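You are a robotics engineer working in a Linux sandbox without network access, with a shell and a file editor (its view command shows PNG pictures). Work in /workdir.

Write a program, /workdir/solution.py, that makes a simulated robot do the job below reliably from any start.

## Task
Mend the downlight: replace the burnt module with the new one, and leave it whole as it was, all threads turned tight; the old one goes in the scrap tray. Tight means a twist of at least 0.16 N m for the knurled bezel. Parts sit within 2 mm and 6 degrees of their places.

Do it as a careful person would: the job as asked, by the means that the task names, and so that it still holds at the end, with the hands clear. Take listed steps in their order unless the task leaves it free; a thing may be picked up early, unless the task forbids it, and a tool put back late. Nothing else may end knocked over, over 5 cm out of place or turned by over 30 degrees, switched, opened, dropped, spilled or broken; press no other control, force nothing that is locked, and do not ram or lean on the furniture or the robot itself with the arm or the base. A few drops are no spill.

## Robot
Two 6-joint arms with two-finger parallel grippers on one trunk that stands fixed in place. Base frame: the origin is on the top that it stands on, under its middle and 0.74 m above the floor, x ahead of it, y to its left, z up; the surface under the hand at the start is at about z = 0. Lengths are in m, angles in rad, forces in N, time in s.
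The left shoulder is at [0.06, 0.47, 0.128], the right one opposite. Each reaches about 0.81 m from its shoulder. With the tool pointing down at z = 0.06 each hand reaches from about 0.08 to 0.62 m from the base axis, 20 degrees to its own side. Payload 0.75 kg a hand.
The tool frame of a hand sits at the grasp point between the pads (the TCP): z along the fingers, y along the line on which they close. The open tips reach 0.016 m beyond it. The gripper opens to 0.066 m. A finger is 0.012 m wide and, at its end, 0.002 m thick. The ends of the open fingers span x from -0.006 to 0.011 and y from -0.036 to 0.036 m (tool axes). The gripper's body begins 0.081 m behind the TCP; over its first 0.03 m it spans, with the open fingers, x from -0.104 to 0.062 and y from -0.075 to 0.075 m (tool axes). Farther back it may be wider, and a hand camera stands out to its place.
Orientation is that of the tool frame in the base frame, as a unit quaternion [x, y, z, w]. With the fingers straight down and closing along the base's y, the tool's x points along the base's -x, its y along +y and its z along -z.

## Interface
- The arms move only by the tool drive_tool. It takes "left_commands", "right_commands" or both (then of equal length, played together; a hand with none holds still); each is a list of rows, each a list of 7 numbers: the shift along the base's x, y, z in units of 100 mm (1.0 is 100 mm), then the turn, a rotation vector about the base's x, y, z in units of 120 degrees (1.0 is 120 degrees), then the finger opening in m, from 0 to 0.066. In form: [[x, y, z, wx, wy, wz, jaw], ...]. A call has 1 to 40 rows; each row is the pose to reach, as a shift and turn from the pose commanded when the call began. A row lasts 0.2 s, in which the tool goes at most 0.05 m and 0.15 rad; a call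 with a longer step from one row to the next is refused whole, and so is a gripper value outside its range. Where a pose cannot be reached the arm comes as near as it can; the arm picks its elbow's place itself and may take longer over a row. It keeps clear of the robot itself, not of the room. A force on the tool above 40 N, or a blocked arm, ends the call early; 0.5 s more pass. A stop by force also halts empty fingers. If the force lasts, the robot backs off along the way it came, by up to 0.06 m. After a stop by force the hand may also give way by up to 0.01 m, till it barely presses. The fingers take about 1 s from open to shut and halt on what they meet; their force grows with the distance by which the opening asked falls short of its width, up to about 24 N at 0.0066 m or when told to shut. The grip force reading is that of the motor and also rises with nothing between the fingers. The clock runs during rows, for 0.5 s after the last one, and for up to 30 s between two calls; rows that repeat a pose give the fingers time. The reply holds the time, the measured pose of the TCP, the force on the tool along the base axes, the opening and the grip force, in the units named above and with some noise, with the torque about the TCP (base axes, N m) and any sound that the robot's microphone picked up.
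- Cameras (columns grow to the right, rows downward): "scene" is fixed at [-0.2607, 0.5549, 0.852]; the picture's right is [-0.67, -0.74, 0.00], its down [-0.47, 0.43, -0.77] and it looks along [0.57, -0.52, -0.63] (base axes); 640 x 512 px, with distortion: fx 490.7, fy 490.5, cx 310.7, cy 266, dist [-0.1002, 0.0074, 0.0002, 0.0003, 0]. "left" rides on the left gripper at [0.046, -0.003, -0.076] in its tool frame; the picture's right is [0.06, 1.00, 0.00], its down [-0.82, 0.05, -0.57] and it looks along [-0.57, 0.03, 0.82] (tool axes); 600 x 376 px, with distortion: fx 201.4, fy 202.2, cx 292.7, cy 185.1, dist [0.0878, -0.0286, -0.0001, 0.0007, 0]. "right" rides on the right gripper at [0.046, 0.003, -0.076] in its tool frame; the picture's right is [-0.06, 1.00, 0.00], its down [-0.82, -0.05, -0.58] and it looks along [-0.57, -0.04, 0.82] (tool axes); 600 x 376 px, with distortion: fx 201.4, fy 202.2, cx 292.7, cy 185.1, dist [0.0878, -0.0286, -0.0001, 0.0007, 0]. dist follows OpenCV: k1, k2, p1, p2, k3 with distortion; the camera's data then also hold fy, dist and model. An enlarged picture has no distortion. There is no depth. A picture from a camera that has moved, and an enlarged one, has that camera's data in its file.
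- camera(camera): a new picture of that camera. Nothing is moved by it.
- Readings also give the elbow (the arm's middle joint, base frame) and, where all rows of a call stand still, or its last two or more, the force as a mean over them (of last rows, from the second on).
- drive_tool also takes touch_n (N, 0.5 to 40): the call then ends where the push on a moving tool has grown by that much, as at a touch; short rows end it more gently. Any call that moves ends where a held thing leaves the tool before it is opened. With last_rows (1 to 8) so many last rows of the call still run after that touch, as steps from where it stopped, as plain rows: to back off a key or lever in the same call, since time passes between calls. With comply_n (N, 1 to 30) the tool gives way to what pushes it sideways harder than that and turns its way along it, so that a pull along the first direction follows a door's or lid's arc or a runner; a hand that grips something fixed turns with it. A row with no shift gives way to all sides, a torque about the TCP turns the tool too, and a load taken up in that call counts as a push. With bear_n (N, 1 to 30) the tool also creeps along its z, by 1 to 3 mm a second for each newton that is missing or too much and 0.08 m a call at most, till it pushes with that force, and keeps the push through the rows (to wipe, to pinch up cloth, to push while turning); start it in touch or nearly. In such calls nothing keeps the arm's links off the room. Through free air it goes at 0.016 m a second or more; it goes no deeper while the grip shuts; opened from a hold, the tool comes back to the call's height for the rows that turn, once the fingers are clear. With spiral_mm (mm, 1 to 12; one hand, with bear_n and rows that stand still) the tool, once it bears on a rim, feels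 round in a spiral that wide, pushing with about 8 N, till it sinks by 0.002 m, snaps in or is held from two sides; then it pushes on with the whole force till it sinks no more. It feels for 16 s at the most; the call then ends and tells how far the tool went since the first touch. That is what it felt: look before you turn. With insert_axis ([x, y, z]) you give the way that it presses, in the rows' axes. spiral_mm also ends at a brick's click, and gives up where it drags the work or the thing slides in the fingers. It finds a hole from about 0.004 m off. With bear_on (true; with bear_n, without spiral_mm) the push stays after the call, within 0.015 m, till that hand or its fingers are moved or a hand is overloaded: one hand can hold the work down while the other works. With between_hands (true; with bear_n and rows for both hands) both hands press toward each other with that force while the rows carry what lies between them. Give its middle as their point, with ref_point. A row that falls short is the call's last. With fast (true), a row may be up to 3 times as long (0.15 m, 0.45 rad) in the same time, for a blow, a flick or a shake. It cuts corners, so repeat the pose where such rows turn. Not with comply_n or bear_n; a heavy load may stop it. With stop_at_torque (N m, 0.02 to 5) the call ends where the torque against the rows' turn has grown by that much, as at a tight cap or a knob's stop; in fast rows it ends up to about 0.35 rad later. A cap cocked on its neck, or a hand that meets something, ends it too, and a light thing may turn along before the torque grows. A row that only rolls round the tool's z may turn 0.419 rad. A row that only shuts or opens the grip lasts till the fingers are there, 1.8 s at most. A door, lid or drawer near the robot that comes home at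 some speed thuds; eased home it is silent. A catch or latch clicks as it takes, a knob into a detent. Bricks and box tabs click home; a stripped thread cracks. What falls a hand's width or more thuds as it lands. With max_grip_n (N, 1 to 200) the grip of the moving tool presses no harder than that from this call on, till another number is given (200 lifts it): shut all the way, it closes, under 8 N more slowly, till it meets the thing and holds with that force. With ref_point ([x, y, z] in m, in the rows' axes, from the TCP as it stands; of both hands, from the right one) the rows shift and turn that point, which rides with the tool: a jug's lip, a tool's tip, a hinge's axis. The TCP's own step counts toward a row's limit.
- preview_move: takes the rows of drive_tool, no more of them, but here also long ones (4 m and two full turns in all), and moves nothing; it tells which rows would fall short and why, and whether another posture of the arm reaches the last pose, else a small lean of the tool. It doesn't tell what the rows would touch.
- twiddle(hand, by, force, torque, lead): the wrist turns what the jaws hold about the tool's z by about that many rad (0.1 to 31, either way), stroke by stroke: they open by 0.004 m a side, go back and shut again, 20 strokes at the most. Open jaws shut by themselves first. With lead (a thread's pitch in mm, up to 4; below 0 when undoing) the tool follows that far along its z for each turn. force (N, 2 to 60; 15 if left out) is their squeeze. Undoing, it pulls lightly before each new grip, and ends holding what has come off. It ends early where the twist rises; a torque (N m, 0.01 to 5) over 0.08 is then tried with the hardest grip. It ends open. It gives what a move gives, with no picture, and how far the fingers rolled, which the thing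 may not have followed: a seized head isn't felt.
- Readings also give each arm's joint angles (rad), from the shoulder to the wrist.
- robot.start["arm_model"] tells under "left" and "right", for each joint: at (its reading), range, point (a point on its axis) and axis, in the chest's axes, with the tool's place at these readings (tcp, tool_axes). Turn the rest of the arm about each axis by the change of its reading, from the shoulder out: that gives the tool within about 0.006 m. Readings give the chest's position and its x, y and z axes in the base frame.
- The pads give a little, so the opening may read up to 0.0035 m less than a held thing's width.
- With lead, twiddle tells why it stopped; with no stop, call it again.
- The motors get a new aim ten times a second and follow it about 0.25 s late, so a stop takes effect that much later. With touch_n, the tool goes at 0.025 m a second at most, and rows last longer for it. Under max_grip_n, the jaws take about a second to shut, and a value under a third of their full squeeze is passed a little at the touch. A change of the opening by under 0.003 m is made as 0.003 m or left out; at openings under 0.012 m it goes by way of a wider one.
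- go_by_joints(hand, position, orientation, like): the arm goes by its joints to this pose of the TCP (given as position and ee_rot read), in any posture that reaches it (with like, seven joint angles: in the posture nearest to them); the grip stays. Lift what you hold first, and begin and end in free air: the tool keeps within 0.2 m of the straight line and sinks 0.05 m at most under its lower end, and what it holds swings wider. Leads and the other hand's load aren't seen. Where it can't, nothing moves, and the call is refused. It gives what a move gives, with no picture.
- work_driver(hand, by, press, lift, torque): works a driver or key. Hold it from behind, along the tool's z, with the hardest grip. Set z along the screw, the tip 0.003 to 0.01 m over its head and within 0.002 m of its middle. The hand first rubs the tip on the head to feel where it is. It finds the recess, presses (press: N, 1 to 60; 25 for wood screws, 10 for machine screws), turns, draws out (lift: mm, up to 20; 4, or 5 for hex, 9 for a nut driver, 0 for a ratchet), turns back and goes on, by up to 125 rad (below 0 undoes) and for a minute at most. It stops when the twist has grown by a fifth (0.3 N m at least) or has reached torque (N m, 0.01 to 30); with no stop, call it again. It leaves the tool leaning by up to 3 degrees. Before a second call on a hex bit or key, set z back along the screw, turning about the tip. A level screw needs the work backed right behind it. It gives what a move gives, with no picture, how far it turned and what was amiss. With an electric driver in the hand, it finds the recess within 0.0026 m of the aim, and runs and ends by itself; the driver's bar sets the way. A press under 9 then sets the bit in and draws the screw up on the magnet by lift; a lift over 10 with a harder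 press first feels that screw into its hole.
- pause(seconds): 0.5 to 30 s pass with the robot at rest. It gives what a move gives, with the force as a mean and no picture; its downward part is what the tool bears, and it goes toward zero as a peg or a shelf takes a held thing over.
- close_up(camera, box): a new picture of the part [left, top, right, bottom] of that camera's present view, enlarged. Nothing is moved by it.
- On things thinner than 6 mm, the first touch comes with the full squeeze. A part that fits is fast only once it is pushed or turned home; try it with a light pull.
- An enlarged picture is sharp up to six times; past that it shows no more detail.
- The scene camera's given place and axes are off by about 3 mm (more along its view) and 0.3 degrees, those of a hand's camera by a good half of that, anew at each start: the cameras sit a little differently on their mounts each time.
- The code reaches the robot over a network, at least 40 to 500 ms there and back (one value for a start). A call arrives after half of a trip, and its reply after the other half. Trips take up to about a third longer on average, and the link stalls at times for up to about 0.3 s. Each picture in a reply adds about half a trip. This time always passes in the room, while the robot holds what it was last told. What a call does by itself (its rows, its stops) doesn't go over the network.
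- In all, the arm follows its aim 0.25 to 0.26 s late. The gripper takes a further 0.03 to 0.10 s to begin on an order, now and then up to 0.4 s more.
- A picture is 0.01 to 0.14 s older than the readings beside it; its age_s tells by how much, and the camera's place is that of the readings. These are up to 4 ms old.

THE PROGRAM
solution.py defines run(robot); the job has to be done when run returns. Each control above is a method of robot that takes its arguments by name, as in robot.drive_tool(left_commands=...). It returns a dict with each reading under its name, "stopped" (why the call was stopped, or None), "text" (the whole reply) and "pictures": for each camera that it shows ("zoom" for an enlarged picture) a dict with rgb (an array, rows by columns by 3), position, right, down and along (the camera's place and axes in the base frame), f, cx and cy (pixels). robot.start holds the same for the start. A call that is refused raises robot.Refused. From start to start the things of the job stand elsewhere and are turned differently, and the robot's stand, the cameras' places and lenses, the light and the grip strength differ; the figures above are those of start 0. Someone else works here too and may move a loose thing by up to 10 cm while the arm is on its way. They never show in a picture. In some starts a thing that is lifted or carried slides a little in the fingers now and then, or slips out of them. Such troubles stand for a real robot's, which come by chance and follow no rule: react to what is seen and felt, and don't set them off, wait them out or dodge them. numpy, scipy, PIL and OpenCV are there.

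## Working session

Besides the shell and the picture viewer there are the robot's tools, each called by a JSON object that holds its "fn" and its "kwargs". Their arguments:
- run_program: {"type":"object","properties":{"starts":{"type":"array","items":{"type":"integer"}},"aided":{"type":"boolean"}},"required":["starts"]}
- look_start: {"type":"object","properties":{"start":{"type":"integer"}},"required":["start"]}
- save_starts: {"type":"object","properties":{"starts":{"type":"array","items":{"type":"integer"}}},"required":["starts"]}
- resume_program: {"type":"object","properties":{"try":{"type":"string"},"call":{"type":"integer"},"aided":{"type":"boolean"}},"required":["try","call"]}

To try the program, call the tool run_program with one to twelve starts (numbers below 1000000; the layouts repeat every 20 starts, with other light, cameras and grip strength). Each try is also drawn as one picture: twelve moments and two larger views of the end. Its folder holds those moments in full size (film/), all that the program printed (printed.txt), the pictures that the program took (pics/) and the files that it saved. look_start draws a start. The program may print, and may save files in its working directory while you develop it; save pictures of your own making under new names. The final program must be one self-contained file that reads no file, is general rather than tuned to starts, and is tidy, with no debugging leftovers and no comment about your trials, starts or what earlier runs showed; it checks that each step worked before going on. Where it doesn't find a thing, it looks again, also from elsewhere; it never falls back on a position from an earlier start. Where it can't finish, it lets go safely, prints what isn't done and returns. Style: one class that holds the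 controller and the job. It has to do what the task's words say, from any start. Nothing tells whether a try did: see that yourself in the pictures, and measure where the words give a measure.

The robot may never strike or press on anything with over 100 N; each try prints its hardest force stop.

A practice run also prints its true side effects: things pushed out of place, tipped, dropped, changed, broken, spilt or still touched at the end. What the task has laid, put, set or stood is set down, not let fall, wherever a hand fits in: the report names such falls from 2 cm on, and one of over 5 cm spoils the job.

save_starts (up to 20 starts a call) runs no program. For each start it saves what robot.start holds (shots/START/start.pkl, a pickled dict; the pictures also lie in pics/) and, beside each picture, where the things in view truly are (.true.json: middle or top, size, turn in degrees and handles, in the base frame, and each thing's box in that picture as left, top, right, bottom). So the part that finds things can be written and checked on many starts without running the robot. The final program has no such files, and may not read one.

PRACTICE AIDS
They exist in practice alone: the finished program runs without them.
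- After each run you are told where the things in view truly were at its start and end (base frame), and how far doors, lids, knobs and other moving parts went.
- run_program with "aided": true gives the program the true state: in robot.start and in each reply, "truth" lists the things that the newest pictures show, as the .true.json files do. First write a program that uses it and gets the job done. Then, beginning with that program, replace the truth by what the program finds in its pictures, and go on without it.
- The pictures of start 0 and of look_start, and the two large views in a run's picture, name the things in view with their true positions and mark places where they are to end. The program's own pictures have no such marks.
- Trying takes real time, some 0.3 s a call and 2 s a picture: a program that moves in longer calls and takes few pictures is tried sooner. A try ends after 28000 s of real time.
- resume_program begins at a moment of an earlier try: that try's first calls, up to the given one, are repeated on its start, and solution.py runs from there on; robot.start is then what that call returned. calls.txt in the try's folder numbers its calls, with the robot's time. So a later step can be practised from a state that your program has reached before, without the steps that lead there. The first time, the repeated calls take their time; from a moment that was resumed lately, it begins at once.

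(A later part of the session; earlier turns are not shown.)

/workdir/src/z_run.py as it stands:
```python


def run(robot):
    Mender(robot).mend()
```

View /workdir/runs/039_start76/film.png

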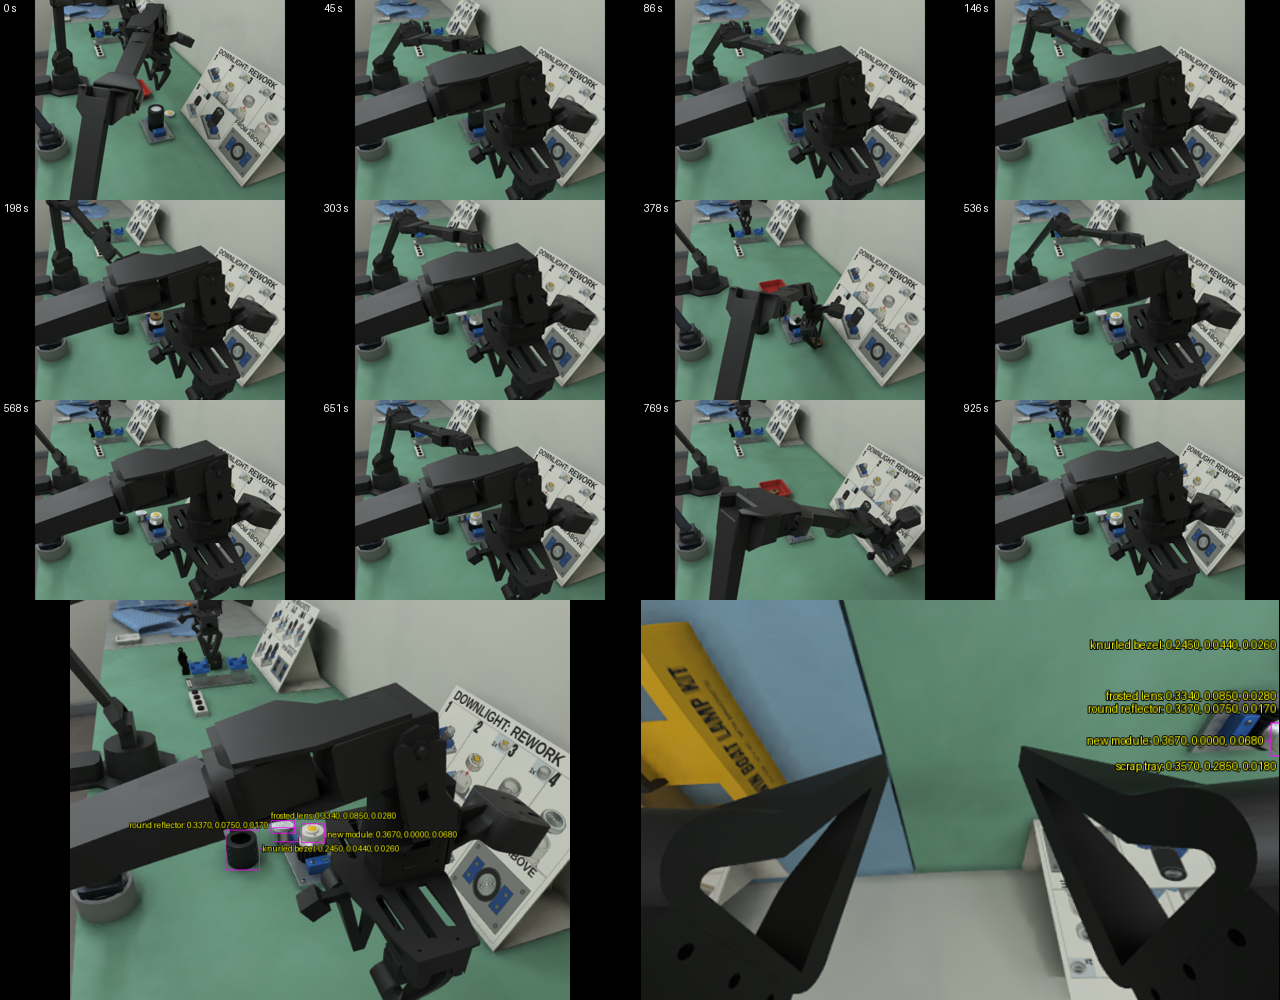

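```bash
cd /workdir; ls; wc -l src/*.py; cat b.sh fin.sh sm.sh lg.sh
```

```text
__pycache__
an1.py
an2.py
an20.py
an21.py
an22.py
an23.py
an24.py
an25.py
an26.py
an27.py
an28.py
an29.py
an3.py
an30.py
an31.py
an32.py
an33.py
an4.py
an40.py
an41.py
an42.py
an43.py
an44.py
an45.py
an46.py
an47.py
an48.py
an5.py
an50.py
an51.py
an52.py
an53.py
an6.py
an60.py
an61.py
an62.py
an63.py
an64.py
an65.py
an66.py
an67.py
an7.py
an70.py
an71.py
an72.py
an73.py
an74.py
an8.py
b.sh
ba.py
ba1.py
ba2.py
const0.py
ctl.py
ctl2.py
ctl3.py
e1.py
e10.py
e11.py
e2.py
e3.py
e4.py
e5.py
e6.py
e7.py
e8.py
e9.py
ed.py
explib.py
fin.sh
head.py
jq.py
kin.py
lg.sh
lib.py
lint.py
mine
mont.py
p1.py
p2.py
p3.py
p4.py
p5.py
pics
runs
shots
show.py
sm.sh
solution.py
src
src_old1
src_old2
src_old3
src_old4
src_old5
src_old6
src_old7
src_old8
start0
t1.py
t2.py
t3.py
t42.sh
vis.py
   175 src/a_geom.py
   550 src/b_vision.py
   461 src/c_ctl.py
   435 src/d_job.py
    70 src/dev.py
     1 src/mark.py
    21 src/x1.py
    23 src/x10.py
    28 src/x2.py
    26 src/x3.py
     8 src/x4.py
    19 src/x5.py
    18 src/x6.py
     4 src/x7.py
    49 src/x8.py
    23 src/x9.py
     4 src/z_run.py
  1915 total
#!/bin/bash
cd /workdir/src; cat a_geom.py b_vision.py c_ctl.py $( [ -f d_job.py ] && echo d_job.py ) dev.py "$@" > ../solution.py; python -m py_compile ../solution.py
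#!/bin/bash
cd /workdir/src; cat a_geom.py b_vision.py c_ctl.py d_job.py z_run.py > ../mine/final.py; python -m py_compile ../mine/final.py
#!/bin/bash
# sm.sh run [from to]: the log without the single moves
./lg.sh $1 ${2:-0} ${3:-99999} ${4:-170} | grep -v -E '^ ?[0-9]+ [0-9]+ (\. |travel|roll|grip|SETTLE|CREEP|REST|LET_GO|CLASP|GRASP|APPROACH|SNUG|correct True)'
#!/bin/bash
# lg.sh run from to
awk -v a=$2 -v b=$3 '{n=$1+0; if($1 ~ /^[0-9]+$/) cur=n; if(cur>=a && cur<=b) print}' /workdir/runs/$1*/log.txt | sed 's/  */ /g; s/\[ /[/g; s/array//g' | cut -c1-${4:-150}
```

```bash
cd /workdir; cat src/a_geom.py; cat src/z_run.py
```

```text
"""Mend a downlight: swap its burnt module for the new one and screw it together again."""
from collections import namedtuple
from contextlib import suppress
from functools import partial
from itertools import islice
from operator import itemgetter
from types import SimpleNamespace

import cv2
import numpy as np
from numpy.linalg import inv, norm
from scipy.spatial.transform import Rotation

UP = np.array([0.0, 0.0, 1.0])
LEVEL = np.array([1.0, 1.0, 0.0])
DOWN = np.diag([-1.0, 1.0, -1.0, 1.0])
OPEN = 0.066
PADS = np.array([0.0, 0.0, 0.012])  # the place in the tool's frame where parts are held
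HOVER = 0.06  # how far a hand stands back from a part to look at it
LEAN = 0.25  # of the fingers, as a rule
LEANS = -0.72, 0.98  # beyond these the gripper's body meets the bench
REACH = 0.575  # level, from the shoulder
JOINTS = [0, 1, 3, 4, 5, 6]
MIRROR = np.array([-1.0, 1, 1, -1, 1, -1])  # makes the left joints count like the right ones
PLAY = np.array([5.5, 10.0, 8.5, 2.0, 2.5, 7.0]) / 1e3  # how far each joint trails its aim
SAG = np.array([0, 0.012, 0.014, 0, 0, 0])  # how far each joint hangs below its aim
LOWEST, HIGHEST = np.array([(-3, 3), (-1.78, 1.2), (0.35, 3.08), (-3, 3), (-1.8, 2.18), (-np.inf, np.inf)]).T
ROLL_LIMIT = 2.8
TIGHT_HEIGHT = 0.0485  # of the bezel's foot
TIGHT_TWIST = 0.16
TRAY_FLOOR = 0.004
BLOCK_HEIGHT = 0.031
MOST_STEPS, MOST_TROUBLES = 100, 12

# Spread of the arm's errors: joint offsets, give under gravity, camera mount, foot of the arm.
ARM_ERRORS = np.r_[[0.035] * 6, 0, 0.02, 0.01, 0, 0.01, 0, [0.002] * 3, [0.004] * 3, 0.008, 0.008, 0.004]


# ---------------------------------------------------------------- geometry

def frame(shift=(0, 0, 0), turn=(0, 0, 0)):
    pose = np.eye(4)
    pose[:3, :3] = cv2.Rodrigues(np.array(turn, float))[0]
    pose[:3, 3] = shift
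    return pose


def pose_of(position, axes):
    return frame(position, Rotation.from_matrix(np.array(axes, float).T).as_rotvec())


def turn_of(pose):
    return Rotation.from_matrix(pose[:3, :3]).as_rotvec()


def twist_of(pose):
    return np.r_[pose[:3, 3], turn_of(pose)]


def place(pose, points):
    return np.asarray(points, float) @ pose[:3, :3].T + pose[:3, 3]


def shifted(pose, by):
    return frame(by) @ pose


def unit(v):
    return v / (norm(v, axis=-1, keepdims=True) + 1e-12)


def wrap(angle, period=2 * np.pi):
    return (angle + period / 2) % period - period / 2


def yaw_of(pose):
    return np.arctan2(pose[1, 0], pose[0, 0])


def heading_of(tool):
    """The way a hand faces: at right angles to the line on which it closes."""
    return np.arctan2(-tool[0, 1], tool[1, 1])


def tilt_of(pose):
    return np.arccos(np.clip(pose[2, 2], -1, 1))


def swing(a, b):
    """The shortest turn that takes direction a to direction b."""
    axis = np.cross(a, b)
    return unit(axis) * np.arctan2(norm(axis), a @ b)


def tool_pose(point, heading, lean=0.0):
    """Fingers down with their pads at a point, their tips leaning forward."""
    return frame(point, UP * heading) @ DOWN @ frame(turn=(0, -lean, 0)) @ frame(-PADS)


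def lean_of(up):
    """How far a tool leans forward, given the direction in its frame that points up."""
    return np.arctan2(-up[0], -up[2])


def apart(a, b):
    """The level distance between points."""
    return norm((a - b)[..., :2], axis=-1)


def likeness(a, b):
    """One for equal poses; it fades over a few centimetres or half a radian."""
    return np.exp(-np.square(twist_of(inv(a) @ b) / np.repeat([0.03, 0.6], 3)).sum())


def ramp(x, low, high):
    return np.clip((x - low) / (high - low), 0, 1)


# ---------------------------------------------------------------- kinematics

def forward(arm, q):
    """Tool pose and Jacobian at the joint angles q."""
    pose, axes, points = np.eye(4), [], []
    for axis, point, angle in zip(arm.axes, arm.points, q - arm.zero):
        axes.append(pose[:3, :3] @ axis)
        points.append(place(pose, point))
        link = frame(turn=axis * angle)
        link[:3, 3] = point - link[:3, :3] @ point
        pose = pose @ link
    pose = pose @ arm.tool
    axes = np.array(axes)
    return pose, np.vstack([np.cross(axes, pose[:3, 3] - points).T, axes.T])


def inverse(arm, goal, q, offsets=0.0):
    """Readings near q of joints with some offsets, for a tool pose or as close to it as the arm gets."""
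    q = np.clip(q, LOWEST, HIGHEST)
    for _ in range(25):
        pose, jac = forward(arm, q + offsets)
        error = np.r_[goal[:3, 3] - pose[:3, 3], turn_of(goal @ inv(pose))]
        if np.abs(error).max() < 1e-5:
            break
        downhill = jac.T @ error
        jac *= np.where(downhill < 0, q > LOWEST, q < HIGHEST)
        step = np.linalg.solve(jac.T @ jac + (1e-5 + 0.02 * error @ error) * np.eye(6), jac.T @ error)
        q = np.clip(q + step * min(1, 0.4 / (np.abs(step).max() + 1e-9)), LOWEST, HIGHEST)
    return q


def is_easy(q):
    """Whether joint angles keep clear of their limits, with the wrist well bent."""
    within = (LOWEST + 0.1 < q).all() and (q < HIGHEST - 0.1).all()
    return within and q[4] > 0.4 and abs(q[3]) < 1.9 and abs(q[5]) < ROLL_LIMIT


def short_steps(arm, start, end):
    """The step between two sets of joint angles, cut into pieces that fit into a row."""
    step = twist_of(inv(forward(arm, start)[0]) @ forward(arm, end)[0])
    turn_limit = 0.41 if np.array_equal(start[:5], end[:5]) else 0.14
    stops = np.linspace(start, end, int(max(norm(step[:3]) / 0.046, norm(step[3:]) / turn_limit)) + 2)
    return [end] if len(stops) == 2 else [q for a, b in zip(stops, stops[1:]) for q in short_steps(arm, a, b)]


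def joint_offsets(arm, q, errors):
    return errors[:6] + errors[6:12] * forward(arm, q)[1][2]


def true_tool(arm, q, errors):
    """Where the tool really is when the joints read q."""
    return shifted(forward(arm, q + joint_offsets(arm, q, errors))[0], errors[18:])


def true_camera(arm, q, errors):
    return true_tool(arm, q, errors) @ frame(errors[12:15], errors[15:18]) @ arm.mount



def run(robot):
    Mender(robot).mend()
```

```bash
cd /workdir; cat src/b_vision.py
```

```text
# ---------------------------------------------------------------- pictures

BENCH = np.array([92.0, 134.0, 108.0])  # pictures are balanced so that the bench has this colour


def camera_pose(picture):
    return pose_of(picture["position"], [picture["right"], picture["down"], picture["along"]])


def project(lens, points):
    """Pixels of points given in the camera's frame."""
    depth = np.maximum(points[..., 2], 1e-3)
    x, y = points[..., 0] / depth, points[..., 1] / depth
    if lens.get("dist") is not None:
        r2 = np.minimum(x * x + y * y, 2.5)
        bend = 1 + lens["dist"][0] * r2 + lens["dist"][1] * r2 * r2
        x, y = x * bend, y * bend
    return np.stack([lens["f"] * x + lens["cx"], lens.get("fy", lens["f"]) * y + lens["cy"]], -1)


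def make_view(picture, pose):
    """A colour-balanced picture with a soft mask for each colour that matters."""
    image = cv2.GaussianBlur(np.asarray(picture["rgb"], np.float32), (0, 0), 0.7)
    r, g, b = cv2.split(image)
    bench = (g > 1.2 * r) & (g > 1.1 * b) & (g > 50)
    if bench.mean() > 0.01:
        image *= (BENCH / np.median(image[bench], axis=0)).astype(np.float32)
    r, g, b = cv2.split(image)
    light = (r + g + b) / 3
    scale = light + 15
    green = ramp((g - np.maximum(r, b)) / scale, 0.06, 0.14) * ramp(light, 35, 50)
    blue = ramp((b - np.maximum(r, g)) / scale, 0.15, 0.35) * ramp(b, 40, 60)
    yellow = ramp((np.minimum(r, g) - b) / scale, 0.42, 0.6)
    red = ramp((r - g) / scale, 0.4, 0.7)
    brown = ramp((r - b) / scale, 0.18, 0.3) * (1 - yellow) * (1 - red)
    grey = (1 - green) * (1 - blue) * (1 - yellow) * (1 - red) * (1 - brown)
    masks = dict(green=green, blue=blue, yellow=yellow, red=red, brown=brown, any=np.ones_like(light),
                 dim=ramp(light, 85, 65) * (1 - blue) * (1 - brown) * (1 - red),
                 dark=grey * ramp(light, 75, 55), pale=grey * ramp(light, 55, 75))
    return SimpleNamespace(lens=picture, pose=pose, image=image, light=light, masks=masks)


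def shrunk(view, factor):
    """A view with fewer pixels."""
    lens = view.lens
    return make_view(dict(rgb=cv2.resize(view.image, None, fx=factor, fy=factor, interpolation=cv2.INTER_AREA),
                          f=lens["f"] * factor, fy=lens.get("fy", lens["f"]) * factor, dist=lens.get("dist"),
                          cx=(lens["cx"] + 0.5) * factor - 0.5, cy=(lens["cy"] + 0.5) * factor - 0.5), view.pose)


def mask(view, colours):
    if colours not in view.masks:
        view.masks[colours] = np.minimum(1, sum(view.masks[name] for name in colours.split()))
    return view.masks[colours]


def sample(image, pixels):
    flat = pixels.reshape(len(pixels), -1, 2).astype(np.float32)
    values = cv2.remap(image, flat[..., 0], flat[..., 1], cv2.INTER_LINEAR, borderMode=cv2.BORDER_CONSTANT)
    return values.reshape(pixels.shape[:-1] + image.shape[2:])


# ---------------------------------------------------------------- outlines
# An edge is its points with their directions along it and outward. An outline is a list of
# (edge, colours inside, colours outside) in a thing's own frame, as seen from an eye in that frame.

SHADES = {"lighter": 1, "darker": -1}


def rim(radius, z, count=90, x=0):
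    """A level circle."""
    angle = np.arange(count) * 2 * np.pi / count
    out = np.c_[np.cos(angle), np.sin(angle), 0 * angle]
    return out * radius + (x, 0, z), out[:, [1, 0, 2]] * (-1, 1, 0), out


def ring(radius, z, count=16):
    return rim(radius, z, count)[0]


def only(edge, keep):
    return tuple(part[keep] for part in edge)


def join(edges):
    return tuple(np.concatenate(part) for part in zip(*edges))


def mark(eye, edge, way, steep=0.2):
    """A rim on a face that looks up (way 1) or down (way -1), where it is seen steeply enough."""
    return only(edge, way * unit(eye - edge[0])[:, 2] > steep)


def crease(eye, radius, z, way):
    """The near side of the rim of such a face."""
    edge = mark(eye, rim(radius, z), way, 0.1)
    return only(edge, (unit((eye - edge[0]) * LEVEL) * edge[2]).sum(1) > 0.15)


def turned(eye, *corners):
    """The silhouette of a round body whose convex profile has these corners (radius, z), from its foot up."""
    corners, edges = np.array(corners), []
    faces = np.vstack([(0, -1), unit(np.diff(corners, axis=0))[:, ::-1] * (1, -1), (0, 1)])
    for corner, below, above in zip(corners, faces, faces[1:]):
        points, along, out = rim(*corner)
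        normals = np.array([out * face[0] + UP * face[1] for face in (below, above)])
        shown = (normals * (eye - points)).sum(2) > 0
        edges.append(only((points, along, normals.sum(0)), shown[0] != shown[1]))
    (radius, low), (_, high) = corners[corners[:, 0] == corners[:, 0].max()]
    if norm(eye[:2]) > radius:
        for way in -1, 1:
            angle = np.arctan2(eye[1], eye[0]) + way * np.arccos(radius / norm(eye[:2]))
            out = np.array([np.cos(angle), np.sin(angle), 0])
            edges.append(stretch(out * radius + UP * low, out * radius + UP * high, out, 0.0014))
    return join(edges)


def stretch(start, end, out, step=0.002):
    points = np.linspace(start, end, int(norm(end - start) / step) + 1)[1:-1]
    return points, np.tile(unit(end - start), (len(points), 1)), np.tile(out, (len(points), 1))


def block(eye, low, high, rounding):
    """The silhouette of a box with rounded edges."""
    corners, edges = np.array([np.add(low, rounding), np.subtract(high, rounding)]), []
    for axis in range(3):
        a, b = (axis + 1) % 3, (axis + 2) % 3
        for i, j in np.ndindex(2, 2):
            ends, out = corners.copy(), np.zeros(3)
            ends[:, a], ends[:, b], out[a], out[b] = corners[i, a], corners[j, b], 2 * i - 1, 2 * j - 1
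            faces = out * (eye - ends[0]) > rounding
            if faces[a] != faces[b]:
                across = unit(np.cross(ends[1] - ends[0], eye - ends[0]))
                across *= np.sign(across @ out)
                edges.append(stretch(*(ends + rounding * across), across))
    return join(edges)


def past_cylinder(edge, eye, radius, low, high):
    """What an upright cylinder leaves in sight of an edge."""
    points, ray = edge[0], eye - edge[0] + 1e-12
    span = np.sort(np.c_[low - points[:, 2], high - points[:, 2]] / ray[:, 2:], 1).clip(0, 1)
    nearest = -(points[:, :2] * ray[:, :2]).sum(1) / (ray[:, :2] ** 2).sum(1)
    nearest = np.clip(nearest, span[:, 0], span[:, 1])
    return only(edge, (span[:, 1] <= span[:, 0]) | (apart(points + nearest[:, None] * ray, 0) > radius))


def past_box(edge, eye, low, high):
    """What a box leaves in sight of an edge."""
    a, b = ((corner - edge[0]) / (eye - edge[0] + 1e-12) for corner in (low, high))
    return only(edge, np.maximum(np.minimum(a, b).max(1), 0) >= np.minimum(np.maximum(a, b).min(1), 1))


def lamp_outline(eye):
    """The jig's plate and its two blue blocks, with the closed lamp between them."""
    blocks = [np.array([(-0.0221, a, 0.0063), (0.0221, b, BLOCK_HEIGHT)]) for a, b in ((0.027, 0.0502), (-0.0502, -0.027))]
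    corners = np.array([(1, 1, 1), (-1, 1, 1), (-1, -1, 1), (1, -1, 1)]) * (0.045, 0.07, 0.0085)
    plate = join([stretch(a, b, unit((a + b) * LEVEL)) for a, b in zip(corners, np.roll(corners, 1, 0))])
    for low, high in blocks:
        plate = past_box(plate, eye, low - 0.002, high + 0.002)
    jaws = join([block(eye, low, high, 0.00225) for low, high in blocks])
    bezel = turned(eye, (0.0287, 0.0485), (0.0287, 0.0987), (0.0273, 0.1))
    return [(past_cylinder(plate, eye, 0.031, 0, 0.105), "pale", "green"),
            (past_cylinder(only(jaws, jaws[0][:, 2] > 0.0115), eye, 0.031, 0, 0.105), "blue", "pale green"),
            (only(bezel, bezel[0][:, 2] > 0.049), "dim", "lighter")]


def bezel_outline(eye):
    return [(turned(eye, (0.0287, 0), (0.0287, 0.0502), (0.0273, 0.0515)), "dim", "lighter"),
            (mark(eye, rim(0.019, 0.0515), 1), "any", "any"),
            (mark(eye, rim(0.0257, 0), -1), "any", "any")]


def grooves(eye, z):
    """The outermost dark ring on the lens."""
    return [(mark(eye, rim(0.01636, z), 1, 0.5), "any", "lighter"),
            (mark(eye, rim(0.01486, z), 1, 0.5), "any", "darker")]


def lens_outline(eye):
    disc = turned(eye, (0.0225, 0.005), (0.0225, 0.01175), (0.0213, 0.013))
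    boss = turned(eye, (0.0165, 0), (0.0183, 0.002), (0.0183, 0.005))
    creases = [crease(eye, 0.0225, 0.01175, 1), crease(eye, 0.0225, 0.005, -1),
               crease(eye, 0.0165, 0, -1), past_cylinder(boss, eye, 0.0225, 0.0049, 0.013)]
    return [(past_cylinder(disc, eye, 0.0175, 0, 0.005), "pale", "green dark blue red"), (join(creases), "any", "any"),
            *grooves(eye, 0.013)]


def reflector_foot(eye):
    return join([crease(eye, 0.0225, 0, -1), mark(eye, rim(0.0134, 0), -1)])


def reflector_outline(eye):
    """It mirrors whatever is round it, so its edges have no colours of their own."""
    mouth = [crease(eye, 0.0225, 0.018, 1), mark(eye, rim(0.0196, 0.018), 1), mark(eye, rim(0.0124, 0.0028), 1, 0.85)]
    return [(join([turned(eye, (0.0225, 0), (0.0225, 0.018)), reflector_foot(eye), *mouth]), "any", "any")]


def pair_outline(eye):
    """The lens on the reflector."""
    body = turned(eye, (0.0225, 0), (0.0225, 0.02475), (0.0213, 0.026))
    upper = body[0][:, 2] > 0.018
    return [(only(body, upper), "pale", "green dark blue red"),
            (join([only(body, ~upper), crease(eye, 0.0225, 0.02475, 1), reflector_foot(eye)]), "any", "any"),
            (crease(eye, 0.0225, 0.018, 1), "any", "darker"), *grooves(eye, 0.026)]


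def module_outline(eye, body, surround, emitter):
    disc = past_cylinder(turned(eye, (0.0205, 0), (0.0205, 0.011)), eye, 0.0115, 0.011, 0.015)
    dome = past_cylinder(turned(eye, (0.012, 0.011), (0.012, 0.0129), (0.01, 0.015)), eye, 0.0205, 0, 0.0111)
    creases = [crease(eye, 0.0205, 0.011, 1), crease(eye, 0.0205, 0, -1), only(dome, dome[0][:, 2] > 0.012)]
    return [(disc, body, surround), (join(creases), "any", "any"), (mark(eye, rim(0.0085, 0.015), 1), emitter, body)]


def burnt_outline(eye):
    return module_outline(eye, "brown", "green blue yellow red dark pale", "dark pale")


def new_outline(eye):
    dots = mark(eye, join([rim(0.00184, 0.0111, 16, x) for x in (-0.016, 0.016)]), 1)
    return module_outline(eye, "pale", "green dark blue red", "yellow") + [(dots, "yellow brown", "pale")]


# ---------------------------------------------------------------- the things of the job
# Each has its own frame, with the origin at the middle of its foot.

def patch(xs, ys, z):
    """A grid of points, mirrored into all four quarters."""
    return np.array([(a * x, b * y, z) for x in xs for y in ys for a in (-1, 1) for b in (-1, 1)])


def border(x, y, z):
    return np.vstack([patch([x], np.linspace(0.1, 0.9, 3) * y, z), patch(np.linspace(0.1, 0.9, 3) * x, [y], z)])


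# Swatches are the colours that a thing shows at points of its frame; sure is how well they have to fit.
LAMP = SimpleNamespace(name="lamp", sure=0.3, swatches=[
    [("blue", patch([0.005, 0.017], [0.034, 0.044], BLOCK_HEIGHT))],
    [("dim", ring(0.024, 0.1))], [("pale", ring(0.008, 0.097))],
    [("pale dark blue", border(0.038, 0.063, 0.008))], [("green", border(0.058, 0.083, 0))]])
TRAY = SimpleNamespace(name="scrap tray", sure=0.17, swatches=[
    [("red", border(0.055, 0.07, 0.034)), ("green", border(0.065, 0.08, 0.034))],
    [("not green", border(0.055, 0.07, 0.034))], [("not green", border(0.044, 0.059, 0))],
    [("not red", border(0.07, 0.085, 0.034))]])

# hold and waist: heights of the finger pads on a part that stands upright and on one that doesn't;
# entry and seat: heights of its foot as it meets the lamp and at home.
Part = namedtuple("Part", "name radius height hold waist entry seat colours outline")
BURNT = Part("burnt module", 0.0205, 0.015, 0.009, 0.0055, 0.068, 0.06, "brown", burnt_outline)
NEW = Part("new module", 0.0205, 0.015, 0.009, 0.0055, 0.068, 0.06, "pale yellow", new_outline)
REFLECTOR = Part("reflector", 0.0225, 0.018, 0.011, 0.009, 0.0755, 0.071, "pale dark", reflector_outline)
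LENS = Part("lens", 0.0225, 0.013, 0.011, 0.009, 0.089, 0.084, "pale", lens_outline)
PAIR = Part("reflector with its lens", 0.0225, 0.026, 0.011, 0.011, 0.0755, 0.071, "pale dark", pair_outline)
BEZEL = Part("bezel", 0.0287, 0.0515, 0.027, 0.026, 0.097, 0.053, "dim", bezel_outline)
PARTS = BURNT, NEW, REFLECTOR, LENS, PAIR, BEZEL
MENDED = NEW, REFLECTOR, LENS, BEZEL


def pieces(part, pose=np.eye(4)):
    """The single parts that make up a part, with their poses."""
    return {REFLECTOR: pose, LENS: pose @ frame(UP * (LENS.seat - REFLECTOR.seat))} if part is PAIR else {part: pose}


def sits(pose, home):
    """Whether a round part is at home, however it is turned about its axis."""
    off = inv(home) @ pose
    return norm(off[:2, 3]) < 0.0016 and abs(off[2, 3]) < 0.0013 and tilt_of(off) < 0.05


def size_of(part):
    """The radius of the ball that holds a part."""
    return np.hypot(part.radius, part.height / 2)


def middle_of(part, pose):
    return place(pose, UP * part.height / 2)


def rise_of(part, pose):
    """Half the height that a part takes up in a pose."""
    return part.radius * np.sin(tilt_of(pose)) + part.height / 2 * abs(pose[2, 2])


def base_of(part, pose):
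    """The point on which a part stands in a pose."""
    return middle_of(part, pose) - UP * rise_of(part, pose)


def stood(part, pose, point):
    return shifted(pose, point - base_of(part, pose))


def rested(part, pose):
    """The nearest pose in which a part stands on the bench on an end, or lies there on its side."""
    axis = pose[:3, 2]
    turn = swing(axis, unit(axis * (UP if abs(axis[2]) > 0.7 else LEVEL)))
    return stood(part, frame(turn=turn) @ pose, middle_of(part, pose) * LEVEL)


def flipped(part, pose):
    return pose @ frame(UP * 2 * part.waist, (np.pi, 0, 0))


def ways_to_lie(part, point, tilts):
    """Poses of a part at a point, tilted by some angles in degrees, to all sides."""
    return [stood(part, frame(turn=UP * yaw) @ frame(turn=(0, tilt, 0)), point) for tilt in np.radians(tilts)
            for yaw in np.linspace(0, 2 * np.pi, max(1, round(24 * np.sin(tilt))), endpoint=False)]


def at_rest(pose):
    """Whether a round part stands on an end or lies on its side."""
    return abs(np.sin(2 * tilt_of(pose))) < 0.25


# ---------------------------------------------------------------- searching

def grid(xs, ys, step):
    return np.array([(x, y, 0) for x in np.arange(*xs, step) for y in np.arange(*ys, step)])


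def shows(view, colours, points):
    """How far points have some colours; outside the picture they have none."""
    if colours.startswith("not "):
        return 1 - shows(view, colours[4:], points)
    return sample(mask(view, colours), project(view.lens, place(inv(view.pose), points)))


def coverage(view, spots, *swatches):
    """For each spot, the share of the points round it at which all swatches (colours, points) hold together."""
    return np.concatenate([
        np.prod([shows(view, colours, some[:, None] + points) for colours, points in swatches], 0).mean(1)
        for some in np.array_split(spots, len(spots) // 30000 + 1)])


def halo(view, radius, count=16):
    """A circle that faces the camera."""
    return ring(radius, 0, count) @ view.pose[:3, :3].T


def search(view, thing):
    """The pose on the bench at which a thing's swatches fit a picture best, if they fit well."""
    best, pose, spots = thing.sure, None, grid((0.0, 0.7), (-0.6, 0.6), 0.004)
    for yaw in np.arange(18) * np.pi / 18:
        turn, left, score = frame(turn=UP * yaw), spots, np.ones(len(spots))
        for swatch in thing.swatches:
            if len(left):
                score = score * coverage(view, left, *((colours, place(turn, points)) for colours, points in swatch))
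                left, score = left[score > 0.05], score[score > 0.05]
        if len(left) and score.max() > best:
            top = (score > 0.9 * score.max()) & (apart(left, left[score.argmax()]) < 0.03)
            best, pose = score.max(), shifted(turn, left[top].mean(0))
    return pose


def leads(view, part, posts, near):
    """Places on the bench that show a blot of a part's colours apart from known posts, the likeliest first."""
    known = np.zeros_like(view.light)
    for x, y, top, radius in posts:
        corners = place(inv(view.pose), np.vstack([ring(radius + 0.004, z) for z in (0, top)]) + (x, y, 0))
        if corners[:, 2].min() > 0.02:
            cv2.fillConvexPoly(known, cv2.convexHull(project(view.lens, corners).astype(np.int32)), 1)
    view.masks.update(known=known, wanted=mask(view, part.colours) * (1 - known))
    spots, size = grid((-0.05, 0.65), (-0.65, 0.65), 0.005) + UP * part.hold, size_of(part)
    score = coverage(view, spots, ("wanted", np.vstack([halo(view, share * part.radius, 8) for share in (0.3, 0.8)])))
    spots, score = np.vstack([spots[score > 0.1], UP]), np.r_[score[score > 0.1], 0]
    surround = halo(view, 1.2 * size + 0.005)
    score *= coverage(view, spots, ("green red known", surround), ("green red known", -surround)) ** 2
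    score *= (score > 0.04) * np.exp(-apart(spots, near) / 0.3)
    while score.max() > 0:
        close = apart(spots, spots[score.argmax()])
        yield spots[(close < size) & (score > 0.8 * score.max())].mean(0) * LEVEL
        score[close < 2 * size] = 0


# ---------------------------------------------------------------- fitting

def drawn(view, seen, edge):
    """Those points of an edge that lie in the picture, their pixels and outward directions there."""
    points, along, out = edge
    pixels, ahead, beside = project(view.lens, place(seen, [points, points + 1e-4 * along, points + 1e-4 * out]))
    normals = unit(ahead - pixels)[:, ::-1] * (1, -1)
    normals *= np.sign((normals * (beside - pixels)).sum(1))[:, None]
    return only((points, pixels, normals), ((pixels > 4) & (pixels < np.array(view.light.shape[::-1]) - 5)).all(1))


def belongs(view, inside, outside, inner, outer):
    """How well two sets of pixels show an edge's inside and outside; each is a function that picks from an image."""
    if outside in SHADES:
        return inner(mask(view, inside)) * ramp(SHADES[outside] * (outer(view.light) - inner(view.light)), 0, 8)
    return inner(mask(view, inside)) * outer(mask(view, outside))


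def evidence(view, inside, outside, direction, border):
    """Where a picture shows edges of some colours whose outside lies in one of sixteen directions."""
    key = inside, outside, direction, border
    if key not in view.masks:
        angles = direction * np.pi / 8 + np.arange(4) * np.pi / 2
        inner, left, outer, right = (
            partial(cv2.warpAffine, M=np.c_[np.eye(2), 2.5 * np.array([np.cos(angle), np.sin(angle)])],
                    dsize=view.light.shape[::-1], borderMode=cv2.BORDER_REPLICATE) for angle in angles)
        across, along = (norm(a(view.image) - b(view.image), axis=2) for a, b in ((inner, outer), (left, right)))
        shown = (0.3 + 0.7 * belongs(view, inside, outside, inner, outer)) * ramp(across - 1.5 * along, 3, 20)
        view.masks[key] = np.pad(shown, border)
    return view.masks[key]


def slide(view, pose, outline, reach):
    """Shift a pose level, by up to reach pixels, to where its outline fits best; also gives how well it does."""
    seen, votes, count = inv(view.pose) @ pose, np.zeros((2 * reach + 1,) * 2, np.float32), 10
    for edge, inside, outside in outline(inv(seen)[:3, 3]):
        _, pixels, normals = only(drawn(view, seen, edge), slice(None, None, 2))
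        directions = np.round(np.arctan2(normals[:, 1], normals[:, 0]) * 8 / np.pi).astype(int) % 16
        for (x, y), direction in zip(pixels.round().astype(int), directions):
            votes += evidence(view, inside, outside, direction, reach)[y:y + len(votes), x:x + len(votes)]
        count += len(pixels)
    row, column = np.unravel_index(cv2.GaussianBlur(votes, (0, 0), 1).argmax(), votes.shape)
    seen[:2, 3] += (np.array([column, row]) - reach) * seen[2, 3] / view.lens["f"]
    seen[:3, 3] *= np.clip((pose - view.pose)[2, 3] / (view.pose[2, :3] @ seen[:3, 3]), 0.8, 1.25)
    return view.pose @ seen, votes.max() / count


def match_edges(view, seen, outline, reach):
    """Look along each outline point's normal for the colour change that belongs there."""
    found = [(np.zeros((0, 3)), np.zeros((0, 2)), np.zeros((0, 2)), np.zeros(0))]
    steps = np.arange(-reach - 2, reach + 3.0)
    for edge, inside, outside in outline(inv(seen)[:3, 3]):
        points, pixels, normals = drawn(view, seen, edge)
        if not len(points):
            continue
        lines = pixels[:, None] + steps[:, None] * normals[:, None]
        colour = sample(view.image, lines)
        change = norm(colour[:, 2:] - colour[:, :-2], axis=2)
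        before, here, after = change[:, :-2], change[:, 1:-1], change[:, 2:]
        inner, outer = partial(sample, pixels=lines[:, :-4]), partial(sample, pixels=lines[:, 4:])
        fits = belongs(view, inside, outside, inner, outer)
        weight = np.maximum(fits, 0.25) * ramp(here, 5, 16) * (here >= before) * (here >= after)
        best = np.arange(len(points)), (weight * np.sqrt(here) * np.exp(-0.5 * (steps[2:-2] / reach) ** 2)).argmax(1)
        fine = 0.5 * (before - after)[best] / np.minimum((before + after - 2 * here)[best], -1e-6)
        offset = best[1] - reach + np.clip(fine, -0.5, 0.5)
        found.append((points, pixels + offset[:, None] * normals, normals, weight[best]))
    return join(found)


def fit(view, pose, outline, spread=(0.01,) * 3 + (0.1,) * 3, reaches=(12, 6, 3, 3)):
    """The pose that lays an outline on the picture's edges; spread is how well the guess is known."""
    guess, x, prior = inv(view.pose) @ pose, np.zeros(6), np.array(spread) ** -2.0

    def misfit(x):
        return ((project(view.lens, place(guess @ frame(x[:3], x[3:]), points)) - pixels) * normals).sum(1)

    for reach in reaches:
        points, pixels, normals, weight = match_edges(view, guess @ frame(x[:3], x[3:]), outline, reach)
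        miss = misfit(x)
        jac = np.stack([(misfit(x + 1e-6 * e) - miss) / 1e-6 for e in np.eye(6)], 1)
        for scale in np.geomspace(reach / 2, max(0.5, reach / 8), 4):
            trust = weight / (1 + (miss / scale) ** 2) ** 2 / max(1, scale) ** 2
            certainty = jac.T @ (trust[:, None] * jac) + np.diag(prior)
            step = -np.linalg.solve(certainty, jac.T @ (trust * miss) + prior * x)
            x, miss = x + step, miss + jac @ step
    good = ((np.abs(miss) < 1.2) * ramp(weight, 0, 0.5)).sum()
    return SimpleNamespace(pose=view.pose @ guess @ frame(x[:3], x[3:]), spread=inv(certainty),
                           share=good / max(120, len(miss)), score=good - 0.4 * len(miss))


def fit_part(view, pose, part):
    """Fit a part's outline; the new module is also turned to its two dots."""
    found = fit(view, pose, part.outline, reaches=(5, 4, 3, 3))
    if part is NEW:
        dots = shows(view, "yellow brown", place(found.pose, ring(0.016, 0.011, 120)))
        dots = sum(np.roll(dots[:60] + dots[60:], k) * (4 - abs(k)) for k in range(-3, 4))
        turn = frame(turn=UP * wrap(dots.argmax() * np.pi / 60, np.pi))
        found = fit(view, found.pose @ turn, part.outline, reaches=(4, 3))
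    found.part = part
    return found


def best_of(fits, share=0.5):
    """The best of some fits, if it is good enough to be believed."""
    best = max(fits, key=lambda found: found.score, default=None)
    return best if best and best.share > share else None


def measure(view, part, guesses, reach):
    """Fits of a part's outline, from coarse to fine, to a place within reach of some guessed poses."""
    scale = view.lens["f"] / norm((guesses[0] - view.pose)[:3, 3])
    factor = min(1, 1400 / scale)
    small = shrunk(view, factor)
    slid = [slide(small, pose, part.outline, int(reach * scale * factor)) for pose in guesses]
    slid.sort(key=itemgetter(1), reverse=True)
    rough = [fit(small, pose, part.outline, (0.005,) * 3 + (0.1,) * 3, (5, 4, 3)) for pose, _ in slid[:12]]
    return [fit_part(view, found.pose, part) for found in sorted(rough, key=lambda found: -found.score)[:4]]


def is_brown(view, found):
    points = ring(0.85 * found.part.radius, 0.4 * found.part.height, 32)
    return shows(view, "brown", place(found.pose, points)).mean() > 0.3


def recognise(view, candidates, reach, vagueness):
    """Which of some (part, point) is in a picture, and how it lies; the part would stand within reach of the point.

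    Vagueness is by how much the camera's place may be off, as a share of its distance."""
    fits = []
    for tilts in [0, 180], [90], [15, 30, 45, 60, 75, 105, 120, 135, 150, 165]:
        for part, point in candidates:
            more = measure(view, part, ways_to_lie(part, point, tilts), reach)
            more += [fit_part(view, flipped(part, found.pose), part) for found in more if found.share > 0.4]
            for found in more:
                off = base_of(part, found.pose) - point
                astray = max(abs(off[2]), apart(off, 0) - 1.5 * reach) - vagueness * norm(point - view.pose[:3, 3])
                found.score += 15 * at_rest(found.pose) - 5000 * max(0, astray)
            fits += [found for found in more if found.score > 35 and is_brown(view, found) == (part is BURNT)]
        if any(found.score > 100 and found.share > 0.75 for found in fits):
            break
    return best_of(fits)


# ---------------------------------------------------------------- room

def hull(jaw):
    """Points on the outside of a gripper, in its tool frame."""
    fingers = [patch([0.008 + 0.1 * back], [jaw / 2 + 0.003 + 0.2 * back], 0.016 - back)
               for back in np.arange(0, 0.08, 0.015)]
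    body = patch(np.linspace(0.012, 0.083, 4), [0.015, 0.045, 0.075], -0.081) - (0.021, 0, 0)
    bracket = [(x, y, z) for x, z in ((-0.112, -0.092), (-0.125, -0.118)) for y in (-0.03, 0, 0.03)]
    return np.vstack([*fingers, body, bracket])


def post_of(part, pose):
    """A post (x, y, top, radius) that takes up the room of a part."""
    return *(middle_of(part, pose) + UP * rise_of(part, pose)), part.radius + 0.01 * np.sin(tilt_of(pose))


def lift(points, posts, margin, slope):
    """How far some points would have to rise to be over the bench and over posts with sloping sides."""
    gaps = np.maximum(0, apart(points[:, None, :2], posts[:, :2]) - posts[:, 3] - margin)
    return (np.maximum(0, (posts[:, 2] - slope * gaps).max(1)) - points[:, 2]).max()


def laying(part, axis):
    """How best to put down a part whose axis in the tool's frame is given.

    Gives a cost, which grows with the quarter turns still needed to right it, and the direction to point up."""
    options = []
    for quarters in 0, 1, -1, 2:
        up = place(frame(turn=(0, quarters * np.pi / 2, 0)), axis)
        if LEANS[0] < lean_of(up) < LEANS[1]:
            options.append(((lean_of(up) - LEAN) ** 2 + 3 * abs(quarters) * (part is not BURNT), up))
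    return min(options, key=itemgetter(0))
```

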